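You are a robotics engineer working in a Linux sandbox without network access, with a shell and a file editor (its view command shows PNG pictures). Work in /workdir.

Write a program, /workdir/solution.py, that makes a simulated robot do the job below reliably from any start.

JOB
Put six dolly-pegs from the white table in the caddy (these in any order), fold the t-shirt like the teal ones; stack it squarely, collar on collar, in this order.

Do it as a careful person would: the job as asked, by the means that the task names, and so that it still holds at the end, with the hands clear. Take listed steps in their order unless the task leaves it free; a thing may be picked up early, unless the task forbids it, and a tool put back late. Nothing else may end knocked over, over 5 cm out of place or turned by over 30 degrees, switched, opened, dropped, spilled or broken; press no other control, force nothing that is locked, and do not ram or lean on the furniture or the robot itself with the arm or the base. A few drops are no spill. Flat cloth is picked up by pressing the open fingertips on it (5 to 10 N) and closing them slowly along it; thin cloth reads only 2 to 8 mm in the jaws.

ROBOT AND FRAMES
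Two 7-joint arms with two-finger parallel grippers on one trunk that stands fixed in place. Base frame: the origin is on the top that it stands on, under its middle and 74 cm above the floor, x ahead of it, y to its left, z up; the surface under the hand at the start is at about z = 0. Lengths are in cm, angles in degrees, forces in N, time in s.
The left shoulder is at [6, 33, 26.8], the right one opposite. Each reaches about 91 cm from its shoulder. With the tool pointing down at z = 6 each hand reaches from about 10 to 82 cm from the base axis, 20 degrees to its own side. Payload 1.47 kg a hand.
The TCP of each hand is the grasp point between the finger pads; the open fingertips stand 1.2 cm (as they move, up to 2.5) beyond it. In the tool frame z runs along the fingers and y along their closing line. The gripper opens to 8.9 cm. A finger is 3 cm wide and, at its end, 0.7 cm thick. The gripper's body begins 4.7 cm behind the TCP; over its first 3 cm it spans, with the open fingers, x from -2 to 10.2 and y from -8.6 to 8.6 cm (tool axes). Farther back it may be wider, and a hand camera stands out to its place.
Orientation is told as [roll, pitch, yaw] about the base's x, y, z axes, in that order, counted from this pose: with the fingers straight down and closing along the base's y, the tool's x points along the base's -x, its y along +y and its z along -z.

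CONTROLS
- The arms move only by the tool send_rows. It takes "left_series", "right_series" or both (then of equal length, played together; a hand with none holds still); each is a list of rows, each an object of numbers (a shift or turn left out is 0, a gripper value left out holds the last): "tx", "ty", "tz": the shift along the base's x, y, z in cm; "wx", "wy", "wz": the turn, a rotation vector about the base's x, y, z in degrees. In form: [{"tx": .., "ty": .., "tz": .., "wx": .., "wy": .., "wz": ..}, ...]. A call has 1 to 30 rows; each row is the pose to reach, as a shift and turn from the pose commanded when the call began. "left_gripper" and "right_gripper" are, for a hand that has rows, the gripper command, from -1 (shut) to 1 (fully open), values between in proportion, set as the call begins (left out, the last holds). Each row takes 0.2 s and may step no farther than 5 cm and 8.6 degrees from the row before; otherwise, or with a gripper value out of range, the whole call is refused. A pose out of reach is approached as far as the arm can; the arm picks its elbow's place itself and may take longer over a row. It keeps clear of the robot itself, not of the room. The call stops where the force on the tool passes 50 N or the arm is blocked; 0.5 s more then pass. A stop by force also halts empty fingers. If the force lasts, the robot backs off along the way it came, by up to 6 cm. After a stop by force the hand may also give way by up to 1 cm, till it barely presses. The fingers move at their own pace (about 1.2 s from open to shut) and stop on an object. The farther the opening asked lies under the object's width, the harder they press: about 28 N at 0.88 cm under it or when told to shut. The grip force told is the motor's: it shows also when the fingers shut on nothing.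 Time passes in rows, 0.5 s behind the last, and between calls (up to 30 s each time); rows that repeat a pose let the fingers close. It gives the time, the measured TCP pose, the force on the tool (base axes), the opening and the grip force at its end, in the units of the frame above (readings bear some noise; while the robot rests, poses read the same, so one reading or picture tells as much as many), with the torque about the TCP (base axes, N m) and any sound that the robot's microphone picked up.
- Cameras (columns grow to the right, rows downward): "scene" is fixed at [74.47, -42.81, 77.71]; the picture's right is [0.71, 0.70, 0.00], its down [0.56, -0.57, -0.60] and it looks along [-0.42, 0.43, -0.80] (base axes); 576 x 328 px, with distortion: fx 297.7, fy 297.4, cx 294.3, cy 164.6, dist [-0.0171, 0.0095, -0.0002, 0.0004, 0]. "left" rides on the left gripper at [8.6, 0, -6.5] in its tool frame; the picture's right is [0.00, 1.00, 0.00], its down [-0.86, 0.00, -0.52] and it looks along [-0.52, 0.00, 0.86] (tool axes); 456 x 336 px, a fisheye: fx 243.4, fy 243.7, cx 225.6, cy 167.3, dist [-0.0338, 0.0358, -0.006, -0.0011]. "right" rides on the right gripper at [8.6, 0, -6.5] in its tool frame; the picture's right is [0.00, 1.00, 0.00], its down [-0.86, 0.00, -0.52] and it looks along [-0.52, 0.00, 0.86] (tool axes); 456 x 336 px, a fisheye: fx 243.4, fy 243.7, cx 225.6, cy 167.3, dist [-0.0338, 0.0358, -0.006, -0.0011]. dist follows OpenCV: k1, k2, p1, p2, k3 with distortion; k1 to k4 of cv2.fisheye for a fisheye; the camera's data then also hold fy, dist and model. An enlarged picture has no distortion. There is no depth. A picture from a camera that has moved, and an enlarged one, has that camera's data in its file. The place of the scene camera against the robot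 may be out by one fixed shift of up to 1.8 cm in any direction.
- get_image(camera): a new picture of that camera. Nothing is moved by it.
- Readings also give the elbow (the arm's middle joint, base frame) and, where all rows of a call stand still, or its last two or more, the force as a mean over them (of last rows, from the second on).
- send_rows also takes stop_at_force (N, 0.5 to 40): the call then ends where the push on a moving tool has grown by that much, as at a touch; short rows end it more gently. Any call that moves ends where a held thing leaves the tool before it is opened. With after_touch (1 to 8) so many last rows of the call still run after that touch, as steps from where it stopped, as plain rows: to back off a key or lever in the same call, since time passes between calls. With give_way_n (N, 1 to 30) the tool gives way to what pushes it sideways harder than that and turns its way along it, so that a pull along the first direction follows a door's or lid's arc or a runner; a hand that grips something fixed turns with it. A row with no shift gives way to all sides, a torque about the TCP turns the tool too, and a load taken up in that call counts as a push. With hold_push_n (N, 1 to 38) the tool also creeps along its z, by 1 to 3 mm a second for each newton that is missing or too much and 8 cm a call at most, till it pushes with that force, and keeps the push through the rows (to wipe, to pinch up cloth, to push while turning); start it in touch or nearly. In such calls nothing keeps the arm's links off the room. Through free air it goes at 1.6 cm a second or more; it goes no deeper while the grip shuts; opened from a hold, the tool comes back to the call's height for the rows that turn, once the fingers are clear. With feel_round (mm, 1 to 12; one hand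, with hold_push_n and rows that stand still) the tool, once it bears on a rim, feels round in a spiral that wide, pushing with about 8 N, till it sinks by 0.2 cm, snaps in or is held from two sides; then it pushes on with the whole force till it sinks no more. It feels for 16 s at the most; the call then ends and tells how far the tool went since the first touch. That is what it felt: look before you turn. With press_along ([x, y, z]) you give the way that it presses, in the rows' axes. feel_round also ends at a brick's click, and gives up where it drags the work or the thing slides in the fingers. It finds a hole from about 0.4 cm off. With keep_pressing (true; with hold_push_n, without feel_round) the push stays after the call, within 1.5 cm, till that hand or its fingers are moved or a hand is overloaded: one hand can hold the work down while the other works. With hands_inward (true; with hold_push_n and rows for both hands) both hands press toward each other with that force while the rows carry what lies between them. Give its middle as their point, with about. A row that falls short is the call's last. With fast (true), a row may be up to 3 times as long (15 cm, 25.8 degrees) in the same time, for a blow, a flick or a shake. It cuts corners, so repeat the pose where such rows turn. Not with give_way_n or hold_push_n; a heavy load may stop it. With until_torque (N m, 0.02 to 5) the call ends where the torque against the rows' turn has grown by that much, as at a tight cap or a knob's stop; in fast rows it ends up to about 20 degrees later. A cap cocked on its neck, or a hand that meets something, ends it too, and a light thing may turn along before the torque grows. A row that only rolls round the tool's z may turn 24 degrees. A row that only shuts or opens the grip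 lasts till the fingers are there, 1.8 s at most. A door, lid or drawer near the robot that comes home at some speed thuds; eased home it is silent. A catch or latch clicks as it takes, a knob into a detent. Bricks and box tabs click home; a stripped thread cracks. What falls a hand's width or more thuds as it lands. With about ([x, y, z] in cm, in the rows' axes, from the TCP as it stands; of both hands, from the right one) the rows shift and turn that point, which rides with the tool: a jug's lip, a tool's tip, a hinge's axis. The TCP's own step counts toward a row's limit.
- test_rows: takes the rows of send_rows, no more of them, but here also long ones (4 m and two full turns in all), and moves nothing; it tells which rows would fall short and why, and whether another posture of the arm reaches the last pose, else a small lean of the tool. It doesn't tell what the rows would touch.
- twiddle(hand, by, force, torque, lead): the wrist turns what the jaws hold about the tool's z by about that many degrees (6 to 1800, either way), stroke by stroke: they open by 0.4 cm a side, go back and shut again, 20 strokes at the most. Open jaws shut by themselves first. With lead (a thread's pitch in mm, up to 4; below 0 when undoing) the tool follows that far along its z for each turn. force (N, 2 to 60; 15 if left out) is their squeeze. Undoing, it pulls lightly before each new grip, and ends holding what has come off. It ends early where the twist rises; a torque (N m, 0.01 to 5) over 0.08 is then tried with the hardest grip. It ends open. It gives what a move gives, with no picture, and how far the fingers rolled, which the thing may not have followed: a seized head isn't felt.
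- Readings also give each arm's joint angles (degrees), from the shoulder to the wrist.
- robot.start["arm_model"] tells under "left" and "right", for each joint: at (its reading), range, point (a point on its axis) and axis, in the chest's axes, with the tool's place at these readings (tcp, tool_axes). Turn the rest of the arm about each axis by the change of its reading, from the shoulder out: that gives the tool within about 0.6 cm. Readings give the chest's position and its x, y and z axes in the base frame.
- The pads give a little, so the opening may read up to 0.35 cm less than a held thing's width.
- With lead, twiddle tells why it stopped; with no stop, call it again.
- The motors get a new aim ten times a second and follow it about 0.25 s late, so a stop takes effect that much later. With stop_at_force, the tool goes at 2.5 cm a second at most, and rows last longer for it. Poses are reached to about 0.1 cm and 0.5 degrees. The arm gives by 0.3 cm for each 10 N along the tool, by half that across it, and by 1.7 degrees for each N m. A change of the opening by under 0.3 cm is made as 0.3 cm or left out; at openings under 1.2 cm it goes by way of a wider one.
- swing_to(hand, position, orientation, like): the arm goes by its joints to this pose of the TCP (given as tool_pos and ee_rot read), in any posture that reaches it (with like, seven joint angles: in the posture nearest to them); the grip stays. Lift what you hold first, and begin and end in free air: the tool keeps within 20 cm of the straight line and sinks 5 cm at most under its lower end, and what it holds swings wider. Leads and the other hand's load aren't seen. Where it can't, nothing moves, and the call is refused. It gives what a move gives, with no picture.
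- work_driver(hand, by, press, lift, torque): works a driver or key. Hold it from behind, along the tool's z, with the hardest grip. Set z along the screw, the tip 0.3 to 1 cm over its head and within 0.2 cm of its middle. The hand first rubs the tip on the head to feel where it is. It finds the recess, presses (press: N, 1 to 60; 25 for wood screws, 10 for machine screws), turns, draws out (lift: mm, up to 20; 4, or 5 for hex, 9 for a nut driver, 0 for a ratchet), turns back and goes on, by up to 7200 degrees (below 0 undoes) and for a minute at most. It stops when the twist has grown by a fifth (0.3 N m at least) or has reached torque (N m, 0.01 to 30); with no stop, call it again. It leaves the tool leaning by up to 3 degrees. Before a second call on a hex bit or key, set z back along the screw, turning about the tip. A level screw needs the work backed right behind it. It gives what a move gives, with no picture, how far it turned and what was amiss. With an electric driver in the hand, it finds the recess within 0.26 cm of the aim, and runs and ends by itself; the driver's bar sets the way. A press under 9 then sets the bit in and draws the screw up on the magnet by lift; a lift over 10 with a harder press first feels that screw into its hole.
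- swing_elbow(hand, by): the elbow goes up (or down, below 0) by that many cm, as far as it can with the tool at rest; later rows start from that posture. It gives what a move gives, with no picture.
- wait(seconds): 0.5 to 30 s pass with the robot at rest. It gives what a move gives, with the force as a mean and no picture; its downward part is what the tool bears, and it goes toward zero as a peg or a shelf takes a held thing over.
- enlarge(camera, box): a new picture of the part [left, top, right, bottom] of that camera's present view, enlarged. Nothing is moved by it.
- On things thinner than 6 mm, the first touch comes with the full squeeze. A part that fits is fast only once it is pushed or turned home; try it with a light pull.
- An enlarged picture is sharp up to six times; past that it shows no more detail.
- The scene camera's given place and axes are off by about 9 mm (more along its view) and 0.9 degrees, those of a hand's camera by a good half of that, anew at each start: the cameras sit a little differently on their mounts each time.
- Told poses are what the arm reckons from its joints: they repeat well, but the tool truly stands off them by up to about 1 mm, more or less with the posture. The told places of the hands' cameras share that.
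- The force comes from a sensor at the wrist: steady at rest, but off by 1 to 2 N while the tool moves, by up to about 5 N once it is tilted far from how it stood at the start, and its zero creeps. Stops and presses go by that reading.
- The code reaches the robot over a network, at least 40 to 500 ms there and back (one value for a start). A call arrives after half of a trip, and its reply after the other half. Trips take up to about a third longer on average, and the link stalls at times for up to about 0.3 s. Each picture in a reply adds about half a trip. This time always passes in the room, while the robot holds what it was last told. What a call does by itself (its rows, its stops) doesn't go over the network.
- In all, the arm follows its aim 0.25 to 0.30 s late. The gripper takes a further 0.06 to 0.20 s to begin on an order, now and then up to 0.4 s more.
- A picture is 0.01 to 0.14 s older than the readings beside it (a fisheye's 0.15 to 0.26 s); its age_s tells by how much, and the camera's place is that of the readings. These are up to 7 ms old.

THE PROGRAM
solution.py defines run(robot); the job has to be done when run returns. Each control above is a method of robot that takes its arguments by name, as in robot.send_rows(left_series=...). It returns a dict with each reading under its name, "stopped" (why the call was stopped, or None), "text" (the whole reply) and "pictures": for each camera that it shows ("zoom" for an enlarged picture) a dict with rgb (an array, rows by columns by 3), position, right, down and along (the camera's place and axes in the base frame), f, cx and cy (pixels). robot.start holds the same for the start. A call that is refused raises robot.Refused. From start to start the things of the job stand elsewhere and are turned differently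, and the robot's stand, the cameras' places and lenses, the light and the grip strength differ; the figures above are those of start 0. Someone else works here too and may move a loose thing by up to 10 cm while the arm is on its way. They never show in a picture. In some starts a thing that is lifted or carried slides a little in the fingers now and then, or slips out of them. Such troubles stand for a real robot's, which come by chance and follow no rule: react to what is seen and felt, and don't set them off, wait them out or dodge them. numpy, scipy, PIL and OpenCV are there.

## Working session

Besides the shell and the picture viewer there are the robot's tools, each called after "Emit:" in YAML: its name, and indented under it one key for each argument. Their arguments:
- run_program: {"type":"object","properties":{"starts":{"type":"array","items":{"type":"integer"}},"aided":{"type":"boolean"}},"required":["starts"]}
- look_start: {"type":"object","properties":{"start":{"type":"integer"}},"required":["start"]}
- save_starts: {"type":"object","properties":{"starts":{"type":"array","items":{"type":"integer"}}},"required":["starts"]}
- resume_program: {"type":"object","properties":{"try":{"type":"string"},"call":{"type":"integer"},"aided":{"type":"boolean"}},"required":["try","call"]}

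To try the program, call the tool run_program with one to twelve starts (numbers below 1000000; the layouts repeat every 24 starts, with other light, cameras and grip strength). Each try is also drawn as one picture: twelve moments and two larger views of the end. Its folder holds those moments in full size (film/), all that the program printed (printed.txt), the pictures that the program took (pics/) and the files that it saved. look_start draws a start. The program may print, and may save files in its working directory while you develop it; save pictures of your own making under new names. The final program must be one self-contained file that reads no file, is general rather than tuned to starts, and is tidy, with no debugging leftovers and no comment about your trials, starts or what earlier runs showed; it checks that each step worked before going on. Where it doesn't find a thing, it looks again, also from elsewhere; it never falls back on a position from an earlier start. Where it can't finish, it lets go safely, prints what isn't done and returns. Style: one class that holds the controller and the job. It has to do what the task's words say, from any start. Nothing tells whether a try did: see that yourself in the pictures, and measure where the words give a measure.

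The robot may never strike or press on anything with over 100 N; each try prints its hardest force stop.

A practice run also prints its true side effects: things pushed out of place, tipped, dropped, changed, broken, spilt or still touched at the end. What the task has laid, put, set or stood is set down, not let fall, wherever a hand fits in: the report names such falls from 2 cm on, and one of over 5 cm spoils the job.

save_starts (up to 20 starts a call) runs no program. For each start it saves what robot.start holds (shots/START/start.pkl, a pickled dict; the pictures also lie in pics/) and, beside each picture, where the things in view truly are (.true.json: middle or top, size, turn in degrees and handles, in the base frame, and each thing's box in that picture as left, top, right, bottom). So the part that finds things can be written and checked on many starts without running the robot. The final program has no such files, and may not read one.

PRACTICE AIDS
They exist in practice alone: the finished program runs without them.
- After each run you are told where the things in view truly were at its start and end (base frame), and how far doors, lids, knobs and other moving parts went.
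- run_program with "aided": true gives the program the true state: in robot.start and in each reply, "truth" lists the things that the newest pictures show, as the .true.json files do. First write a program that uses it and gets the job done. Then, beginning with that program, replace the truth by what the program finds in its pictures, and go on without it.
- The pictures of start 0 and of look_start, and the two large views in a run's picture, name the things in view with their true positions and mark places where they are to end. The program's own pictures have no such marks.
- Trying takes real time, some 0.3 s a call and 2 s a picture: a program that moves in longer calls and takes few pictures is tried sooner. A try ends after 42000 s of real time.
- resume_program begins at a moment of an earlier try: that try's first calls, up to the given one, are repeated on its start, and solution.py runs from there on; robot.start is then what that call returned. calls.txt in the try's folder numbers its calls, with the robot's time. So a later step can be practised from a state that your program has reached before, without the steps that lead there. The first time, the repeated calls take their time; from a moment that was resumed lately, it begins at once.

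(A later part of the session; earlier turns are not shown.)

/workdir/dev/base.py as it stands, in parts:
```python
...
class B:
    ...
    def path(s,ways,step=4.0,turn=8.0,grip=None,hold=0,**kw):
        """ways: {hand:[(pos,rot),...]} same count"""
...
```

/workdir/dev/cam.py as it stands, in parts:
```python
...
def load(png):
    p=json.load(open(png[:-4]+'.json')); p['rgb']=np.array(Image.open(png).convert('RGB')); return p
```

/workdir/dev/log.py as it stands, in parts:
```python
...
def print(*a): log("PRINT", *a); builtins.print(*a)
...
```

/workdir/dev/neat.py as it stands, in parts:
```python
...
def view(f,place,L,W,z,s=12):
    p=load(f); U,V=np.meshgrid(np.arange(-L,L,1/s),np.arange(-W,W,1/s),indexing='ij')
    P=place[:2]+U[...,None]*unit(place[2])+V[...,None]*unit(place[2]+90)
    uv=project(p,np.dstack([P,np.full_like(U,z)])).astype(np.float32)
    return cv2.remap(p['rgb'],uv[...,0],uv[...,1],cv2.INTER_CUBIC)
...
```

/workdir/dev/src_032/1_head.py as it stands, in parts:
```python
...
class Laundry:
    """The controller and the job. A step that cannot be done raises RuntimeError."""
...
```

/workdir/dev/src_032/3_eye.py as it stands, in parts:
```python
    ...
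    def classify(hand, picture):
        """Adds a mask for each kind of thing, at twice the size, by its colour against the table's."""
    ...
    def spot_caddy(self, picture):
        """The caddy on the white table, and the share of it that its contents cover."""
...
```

```bash
cd /workdir && for s in 122 123 125 126 127 129 131 133 137 138 139 143; do echo "== $s: $(cat runs/036_start$s/printed.txt | head -5)"; done; OPENBLAS_NUM_THREADS=1 python3 dev/neat2.py 036 122 123 125 126 127 129 131 133 137 138 139 143; cat dev/neat2.py; ls runs/036_start126 runs/036_start126/film
```

```text
== 122: 
== 123: 
== 125: 
== 126: 
== 127: 
== 129: 
== 131: 
== 133: 
== 137: 
== 138: 
== 139: 
== 143: 
122 pile [21.2 17.6] packet [22.3 19. ] edges collar,fold [0.4 1. ] sides [0.5 1.1] turn -0.9 
123 pile [21.3 17.6] packet [22.4 18.8] edges collar,fold [0.6 0.8] sides [0.2 1.2] turn 0.2 
125 pile [21.1 17.5] packet [22.4 17.8] edges collar,fold [0.9 0.7] sides [0.3 0.2] turn 3.5 
126 pile [20.7 17.4] packet [21.5 17.9] edges collar,fold [0.4 0.8] sides [ 0.8 -0. ] turn 2.7 
127 pile [21.7 18. ] packet [23.  18.7] edges collar,fold [0.5 1. ] sides [0.4 0.5] turn 0.6 
129 pile [21.4 17.6] packet [22.7 18.3] edges collar,fold [0.6 1. ] sides [0.2 0.6] turn 1.8 
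131 pile [21.4 17.8] packet [22.  18.4] edges collar,fold [0.3 0.6] sides [0.4 0.4] turn 0.4 
133 pile [21.6 17.9] packet [22.5 18.8] edges collar,fold [0.5 0.8] sides [ 1.2 -0.1] turn 1.4 
137 pile [21.5 18. ] packet [22.3 19.1] edges collar,fold [0.6 0.6] sides [0.8 0.6] turn -1.3 
138 pile [21.1 17.4] packet [22.1 18. ] edges collar,fold [0.4 0.9] sides [0.3 0.5] turn 0.4 
139 pile [21.5 17.7] packet [22.7 18.4] edges collar,fold [0.5 1.1] sides [0.3 0.6] turn 1.4 
143 pile [21.9 18.3] packet [22.9 19.9] edges collar,fold [0.8 0.8] sides [ 2.  -0.3] turn 3.2 
# neat2.py run start... : stack over the pile outline, final stack, and last caddy view; needs no log
import sys,glob,re,os,pickle; sys.path.insert(0,'/workdir/dev'); from cam import load,project; from neat import view,rect
from PIL import Image
exec(''.join(open(f).read() for f in sorted(glob.glob('/workdir/src/[1-6]_*.py'))))
np.set_printoptions(precision=1,suppress=True,linewidth=200)
if os.path.exists('/tmp/o.png'): os.remove('/tmp/o.png')
J=Laundry(SimpleNamespace(start=pickle.load(open('/workdir/shots/0/start.pkl','rb'))))
def pic(f):
    p=load(f); p['position']=np.array(p['position']); return J.classify('left',p)
cols=[]
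for st in sys.argv[2:]:
    d=f'/workdir/runs/{sys.argv[1]}_start{st}'; num=lambda f:int(os.path.basename(f).split('_')[0])
    ims=[np.zeros((360,336,3),np.uint8) for _ in range(2)]+[np.zeros((240,336,3),np.uint8)]
    stacks=[];pile=None
    for f in sorted(glob.glob(d+'/pics/*_left.png'),key=num)[::-1][:16]:
        p=pic(f)
        if p['position'][2]<29: continue
        P=[b for b in J.spot_pile(p) if b.whole and np.linalg.norm(b.centre-p['position'][:2])<22]
        if P: pile=P[0]; break
        stacks+=[(f,b) for b in J.spot_stack(p) if b.whole and b.size[0]<30 and np.linalg.norm(b.centre-p['position'][:2])<22]
    if pile and stacks:
        f,b=stacks[-1]; ims[0]=view(f,pile.place,15,14,5.5); rect(ims[0],*pile.size,(0,255,255)); rect(ims[0],*(pile.size+3),(255,0,0))
        r=relative(pile.place,J.on_plane(pic(f),b.pixels,5.3)); e=np.array([-r.min(0),r.max(0)])-pile.size/2
        print(st,'pile',pile.size,'packet',b.size,'edges collar,fold',e[:,0],'sides',e[:,1],'turn %.1f'%wrap(b.place[2]-pile.place[2],90),open(d+'/printed.txt').read().strip())
        f,b=stacks[0]; pl=b.place.copy(); pl[2]=pile.place[2]+wrap(pl[2]-pile.place[2],180); ims[1]=view(f,pl,15,14,5.5)
    else: print(st,'no stack',open(d+'/printed.txt').read().strip())
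    for f in sorted(glob.glob(d+'/pics/*t.png'),key=num)[::-1]:
        q=load(f)
        if not 22<q['position'][2]<38: continue
        C=[b for b in J.spot_caddy(pic(f)) if b.whole and np.linalg.norm(b.centre-q['position'][:2])<22]
        if C: ims[2]=view(f,C[0].place,10,14,3); break
    cv2.putText(ims[0],st,(3,14),0,.6,(0,0,255)); cols.append(np.vstack(ims))
im=np.hstack(cols) if len(cols)<7 else np.vstack([np.hstack((cols+[cols[0]*0]*6)[i:i+6]) for i in (0,6)])
Image.fromarray(im).resize((im.shape[1]*3//4,im.shape[0]*3//4),Image.LANCZOS).save('/tmp/o.png')
runs/036_start126:
calls.txt
film
film.png
pics
printed.txt
solution.py

runs/036_start126/film:
00_0s.png
01_26s.png
02_52s.png
03_82s.png
04_104s.png
05_132s.png
06_165s.png
07_210s.png
08_264s.png
09_350s.png
10_443s.png
11_544s.png
```

View /tmp/o.png

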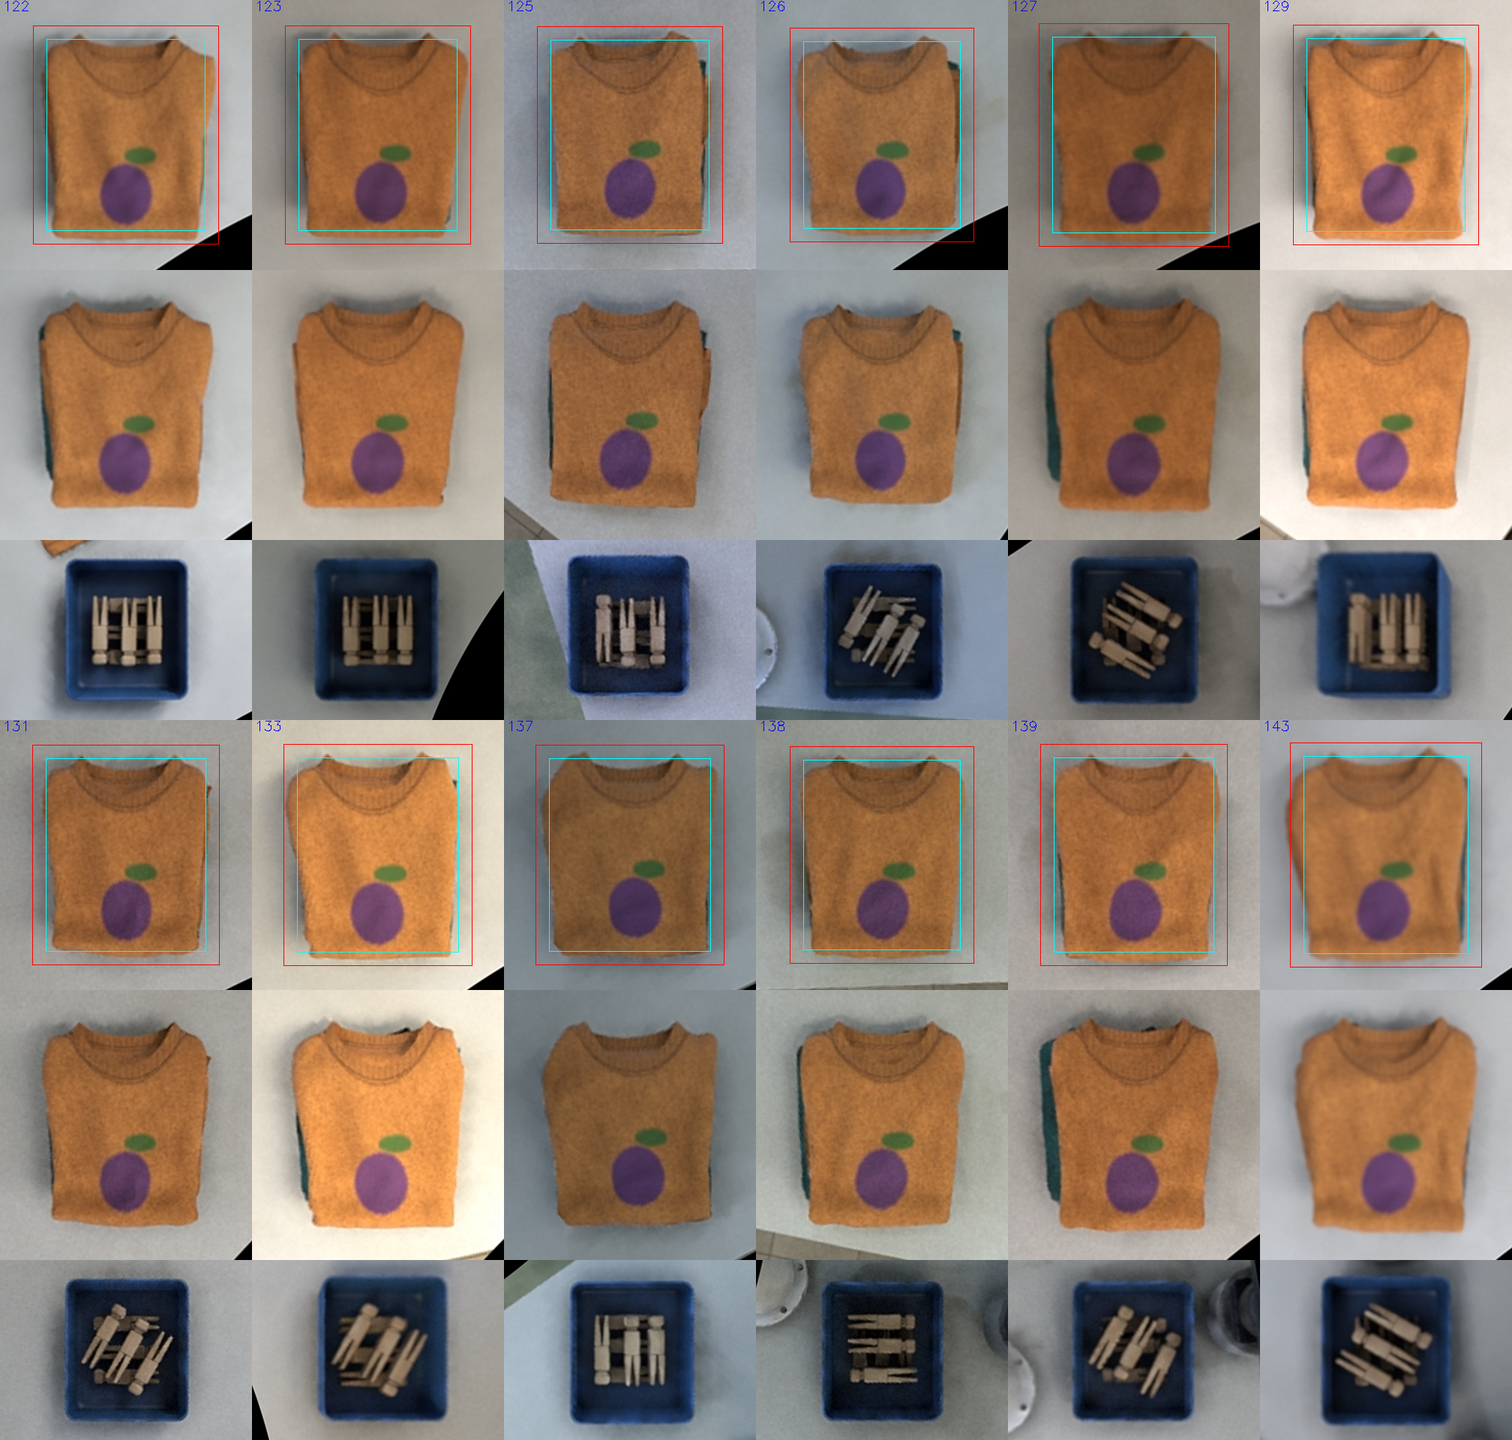

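```bash
cd /workdir && cat > dev/cad2.py <<'EOF'
import sys,glob,os,pickle; sys.path.insert(0,'/workdir/dev'); from cam import load; from neat import view
from PIL import Image
exec(''.join(open(f).read() for f in sorted(glob.glob('/workdir/src/[1-6]_*.py'))))
J=Laundry(SimpleNamespace(start=pickle.load(open('/workdir/shots/0/start.pkl','rb'))))
def pic(f):
    p=load(f); p['position']=np.array(p['position']); return J.classify('left',p)
rows=[]
for st in sys.argv[2:]:
    d=f'/workdir/runs/{sys.argv[1]}_start{st}'; num=lambda f:int(os.path.basename(f).split('_')[0])
    ims=[]
    for f in sorted(glob.glob(d+'/pics/*t.png'),key=num):
        q=load(f)
        if not 22<q['position'][2]<38: continue
        C=[b for b in J.spot_caddy(pic(f)) if b.whole and np.linalg.norm(b.centre-q['position'][:2])<14]
        if C:
            im=view(f,C[0].place,8,12,3); cv2.putText(im,st+':'+os.path.basename(f)[:3],(3,14),0,.5,(255,255,0)); ims.append(im)
    print(st,len(ims))
    idx=np.linspace(0,len(ims)-1,8).round().astype(int)
    rows.append(np.hstack([ims[i] for i in idx]))
Image.fromarray(np.vstack(rows)).save('/tmp/o2.png')
EOF
OPENBLAS_NUM_THREADS=1 python3 dev/cad2.py 036 126 138 139 143; head -5 runs/036_start126/calls.txt; for s in runs/035_* runs/036_*; do echo "$s $(wc -l < $s/calls.txt) $(grep -ci -E 'left the|slip|leaves' $s/calls.txt)"; done
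```

```text
126 6
138 7
139 7
143 7
1 3.7 s swing_to
2 7.4 s swing_to
3 7.5 s get_image
4 9.0 s swing_to
5 9.1 s get_image
runs/035_start120 250 0
runs/035_start121 267 0
runs/035_start124 261 0
runs/035_start128 254 0
runs/035_start130 239 0
runs/035_start132 234 0
runs/035_start134 263 0
runs/035_start135 268 0
runs/035_start136 245 0
runs/035_start140 238 0
runs/035_start141 254 0
runs/035_start142 244 0
runs/036_start122 257 0
runs/036_start123 227 0
runs/036_start125 228 0
runs/036_start126 313 0
runs/036_start127 241 0
runs/036_start129 239 0
runs/036_start131 236 0
runs/036_start133 244 0
runs/036_start137 258 0
runs/036_start138 259 0
runs/036_start139 249 0
runs/036_start143 246 0
```

```bash
cd /workdir && cut -c1-150 runs/036_start126/calls.txt | awk 'NR%1==0' | awk '{print $1,$2,$3,$4,$5,$6}' | paste - - - - - - | head -80
```

```text
1 3.7 s swing_to  	2 7.4 s swing_to  	3 7.5 s get_image  	4 9.0 s swing_to  	5 9.1 s get_image  	6 12.4 s swing_to  
7 12.5 s get_image  	8 14.2 s swing_to  	9 14.3 s get_image  	10 16.2 s swing_to  	11 16.3 s get_image  	12 18.1 s swing_to  
13 18.2 s get_image  	14 21.1 s swing_to  	15 21.2 s get_image  	16 23.0 s swing_to  	17 23.1 s get_image  	18 25.5 s swing_to  
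19 25.6 s get_image  	20 26.7 s swing_to  	21 26.8 s get_image  	22 29.7 s swing_to  	23 32.9 s swing_to  	24 33.0 s get_image  
25 35.2 s swing_to  	26 35.3 s get_image  	27 38.1 s swing_to  	28 38.2 s get_image  	29 40.9 s swing_to  	30 41.0 s get_image  
31 42.5 s swing_to  	32 42.6 s get_image  	33 45.2 s swing_to  	34 45.3 s get_image  	35 47.1 s swing_to  	36 47.2 s get_image  
37 49.1 s send_rows  	38 52.3 s swing_to  	39 56.5 s swing_to  	40 56.7 s get_image  	41 58.5 s send_rows  	42 60.5 s send_rows  
43 62.0 s send_rows  	44 63.8 s send_rows  	45 69.3 s swing_to  	46 69.4 s get_image  	47 73.8 s send_rows  	48 76.4 s send_rows  
49 77.2 s send_rows  	50 78.3 s send_rows  	51 80.1 s send_rows  	52 81.9 s send_rows  	53 84.3 s swing_to  	54 85.3 s swing_to  
55 86.3 s swing_to  	56 87.3 s swing_to  	57 88.3 s swing_to  	58 89.2 s swing_to  	59 90.3 s swing_to  	60 91.3 s swing_to  
61 93.7 s swing_to  	62 93.8 s get_image  	63 94.8 s send_rows  	64 99.0 s swing_to  	65 99.1 s get_image  	66 100.8 s send_rows  
67 102.8 s send_rows  	68 104.2 s send_rows  	69 106.3 s send_rows  	70 111.1 s swing_to  	71 111.2 s get_image  	72 115.6 s send_rows  
73 118.0 s send_rows  	74 118.9 s send_rows  	75 120.4 s send_rows  	76 122.4 s send_rows  	77 124.2 s send_rows  	78 126.6 s swing_to  
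79 127.5 s swing_to  	80 128.6 s swing_to  	81 129.5 s swing_to  	82 130.6 s swing_to  	83 131.6 s swing_to  	84 132.6 s swing_to  
85 133.6 s swing_to  	86 135.4 s swing_to  	87 135.5 s get_image  	88 138.6 s swing_to  	89 141.2 s swing_to  	90 141.3 s get_image  
91 143.8 s swing_to  	92 143.9 s get_image  	93 144.9 s send_rows  	94 147.2 s swing_to  	95 151.7 s swing_to  	96 151.8 s get_image  
97 154.3 s send_rows  	98 156.3 s send_rows  	99 157.7 s send_rows  	100 159.6 s send_rows  	101 162.9 s swing_to  	102 165.2 s swing_to  
103 165.3 s get_image  	104 169.8 s send_rows  	105 172.2 s send_rows  	106 173.0 s send_rows  	107 174.6 s send_rows  	108 176.8 s send_rows  
109 178.6 s send_rows  	110 181.1 s swing_to  	111 182.1 s swing_to  	112 183.2 s swing_to  	113 184.2 s swing_to  	114 185.3 s swing_to  
115 186.2 s swing_to  	116 187.3 s swing_to  	117 188.3 s swing_to  	118 189.9 s swing_to  	119 190.0 s get_image  	120 193.7 s swing_to  
121 196.8 s swing_to  	122 196.9 s get_image  	123 199.4 s swing_to  	124 199.5 s get_image  	125 201.5 s swing_to  	126 201.6 s get_image  
127 203.7 s send_rows  	128 206.1 s swing_to  	129 209.5 s swing_to  	130 213.2 s swing_to  	131 213.3 s get_image  	132 215.0 s send_rows  
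133 217.0 s send_rows  	134 218.5 s send_rows  	135 220.3 s send_rows  	136 223.9 s swing_to  	137 227.3 s swing_to  	138 227.4 s get_image  
139 231.8 s send_rows  	140 234.6 s send_rows  	141 235.4 s send_rows  	142 236.5 s send_rows  	143 238.5 s send_rows  	144 240.1 s send_rows  
145 243.6 s swing_to  	146 244.6 s swing_to  	147 245.6 s swing_to  	148 246.7 s swing_to  	149 247.7 s swing_to  	150 248.7 s swing_to  
151 249.9 s swing_to  	152 250.8 s swing_to  	153 252.5 s swing_to  	154 252.6 s get_image  	155 253.6 s send_rows  	156 256.6 s swing_to  
157 256.7 s get_image  	158 258.7 s send_rows  	159 260.8 s send_rows  	160 262.2 s send_rows  	161 263.7 s send_rows  	162 265.5 s send_rows  
163 267.2 s send_rows  	164 269.9 s swing_to  	165 270.0 s get_image  	166 271.7 s send_rows  	167 273.8 s send_rows  	168 275.2 s send_rows  
169 277.0 s send_rows  	170 279.9 s swing_to  	171 280.0 s get_image  	172 284.4 s send_rows  	173 287.5 s send_rows  	174 288.3 s send_rows  
175 289.3 s send_rows  	176 291.2 s send_rows  	177 293.0 s send_rows  	178 296.6 s swing_to  	179 297.5 s swing_to  	180 298.6 s swing_to  
181 299.6 s swing_to  	182 300.6 s swing_to  	183 301.6 s swing_to  	184 302.9 s swing_to  	185 303.8 s swing_to  	186 305.5 s swing_to  
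187 305.6 s get_image  	188 309.2 s swing_to  	189 312.4 s swing_to  	190 312.5 s get_image  	191 314.3 s swing_to  	192 314.4 s get_image  
193 315.5 s swing_to  	194 315.6 s get_image  	195 318.1 s swing_to  	196 318.2 s get_image  	197 321.0 s swing_to  	198 321.1 s get_image  
199 322.9 s send_rows  	200 325.1 s swing_to  	201 328.5 s swing_to  	202 332.0 s swing_to  	203 332.1 s get_image  	204 334.8 s send_rows  
205 336.8 s send_rows  	206 338.3 s send_rows  	207 340.1 s send_rows  	208 341.9 s swing_to  	209 342.0 s get_image  	210 346.4 s send_rows  
211 349.0 s send_rows  	212 349.8 s send_rows  	213 350.8 s send_rows  	214 352.6 s send_rows  	215 354.4 s send_rows  	216 356.8 s swing_to  
217 357.8 s swing_to  	218 358.8 s swing_to  	219 359.8 s swing_to  	220 361.0 s swing_to  	221 361.9 s swing_to  	222 363.0 s swing_to  
223 363.9 s swing_to  	224 365.6 s swing_to  	225 365.7 s get_image  	226 369.4 s swing_to  	227 371.9 s swing_to  	228 372.0 s get_image  
229 373.9 s swing_to  	230 374.0 s get_image  	231 376.0 s swing_to  	232 376.1 s get_image  	233 378.4 s swing_to  	234 378.5 s get_image  
235 380.1 s swing_to  	236 380.2 s get_image  	237 382.2 s swing_to  	238 382.3 s get_image  	239 385.0 s swing_to  	240 388.8 s swing_to  
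241 390.7 s swing_to  	242 390.9 s get_image  	243 392.8 s swing_to  	244 395.4 s swing_to  	245 398.6 s swing_to  	246 398.7 s get_image  
247 401.2 s swing_to  	248 401.3 s get_image  	249 403.1 s swing_to  	250 403.2 s get_image  	251 406.1 s swing_to  	252 406.2 s get_image  
253 407.2 s swing_to  	254 407.4 s get_image  	255 415.9 s swing_to  	256 417.7 s send_rows  	257 420.4 s swing_to  	258 423.4 s swing_to  
259 423.5 s get_image  	260 423.7 s get_image  	261 426.7 s send_rows  	262 428.0 s send_rows  	263 429.8 s send_rows  	264 431.1 s send_rows  
265 435.1 s send_rows  	266 436.1 s send_rows  	267 442.7 s send_rows  	268 444.5 s send_rows  	269 446.0 s send_rows  	270 447.8 s send_rows  
271 449.6 s send_rows  	272 453.3 s swing_to  	273 456.4 s swing_to  	274 456.6 s get_image  	275 459.4 s swing_to  	276 459.6 s get_image  
277 467.1 s swing_to  	278 467.2 s get_image  	279 472.4 s send_rows  	280 474.1 s send_rows  	281 477.5 s send_rows  	282 478.9 s send_rows  
283 482.4 s swing_to  	284 482.6 s get_image  	285 483.8 s swing_to  	286 485.2 s send_rows  	287 487.6 s swing_to  	288 490.4 s swing_to  
289 490.5 s get_image  	290 493.3 s send_rows  	291 494.6 s send_rows  	292 496.3 s send_rows  	293 499.4 s send_rows  	294 500.6 s send_rows  
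295 503.2 s send_rows  	296 506.6 s send_rows  	297 507.4 s send_rows  	298 511.4 s send_rows  	299 513.4 s send_rows  	300 515.9 s send_rows  
301 517.5 s send_rows  	302 521.3 s swing_to  	303 523.3 s swing_to  	304 523.4 s get_image  	305 527.0 s swing_to  	306 527.1 s get_image  
307 532.4 s send_rows  	308 534.0 s send_rows  	309 537.5 s send_rows  	310 539.5 s send_rows  	311 542.8 s swing_to  	312 542.9 s get_image  
313 544.2 s swing_to  					
```

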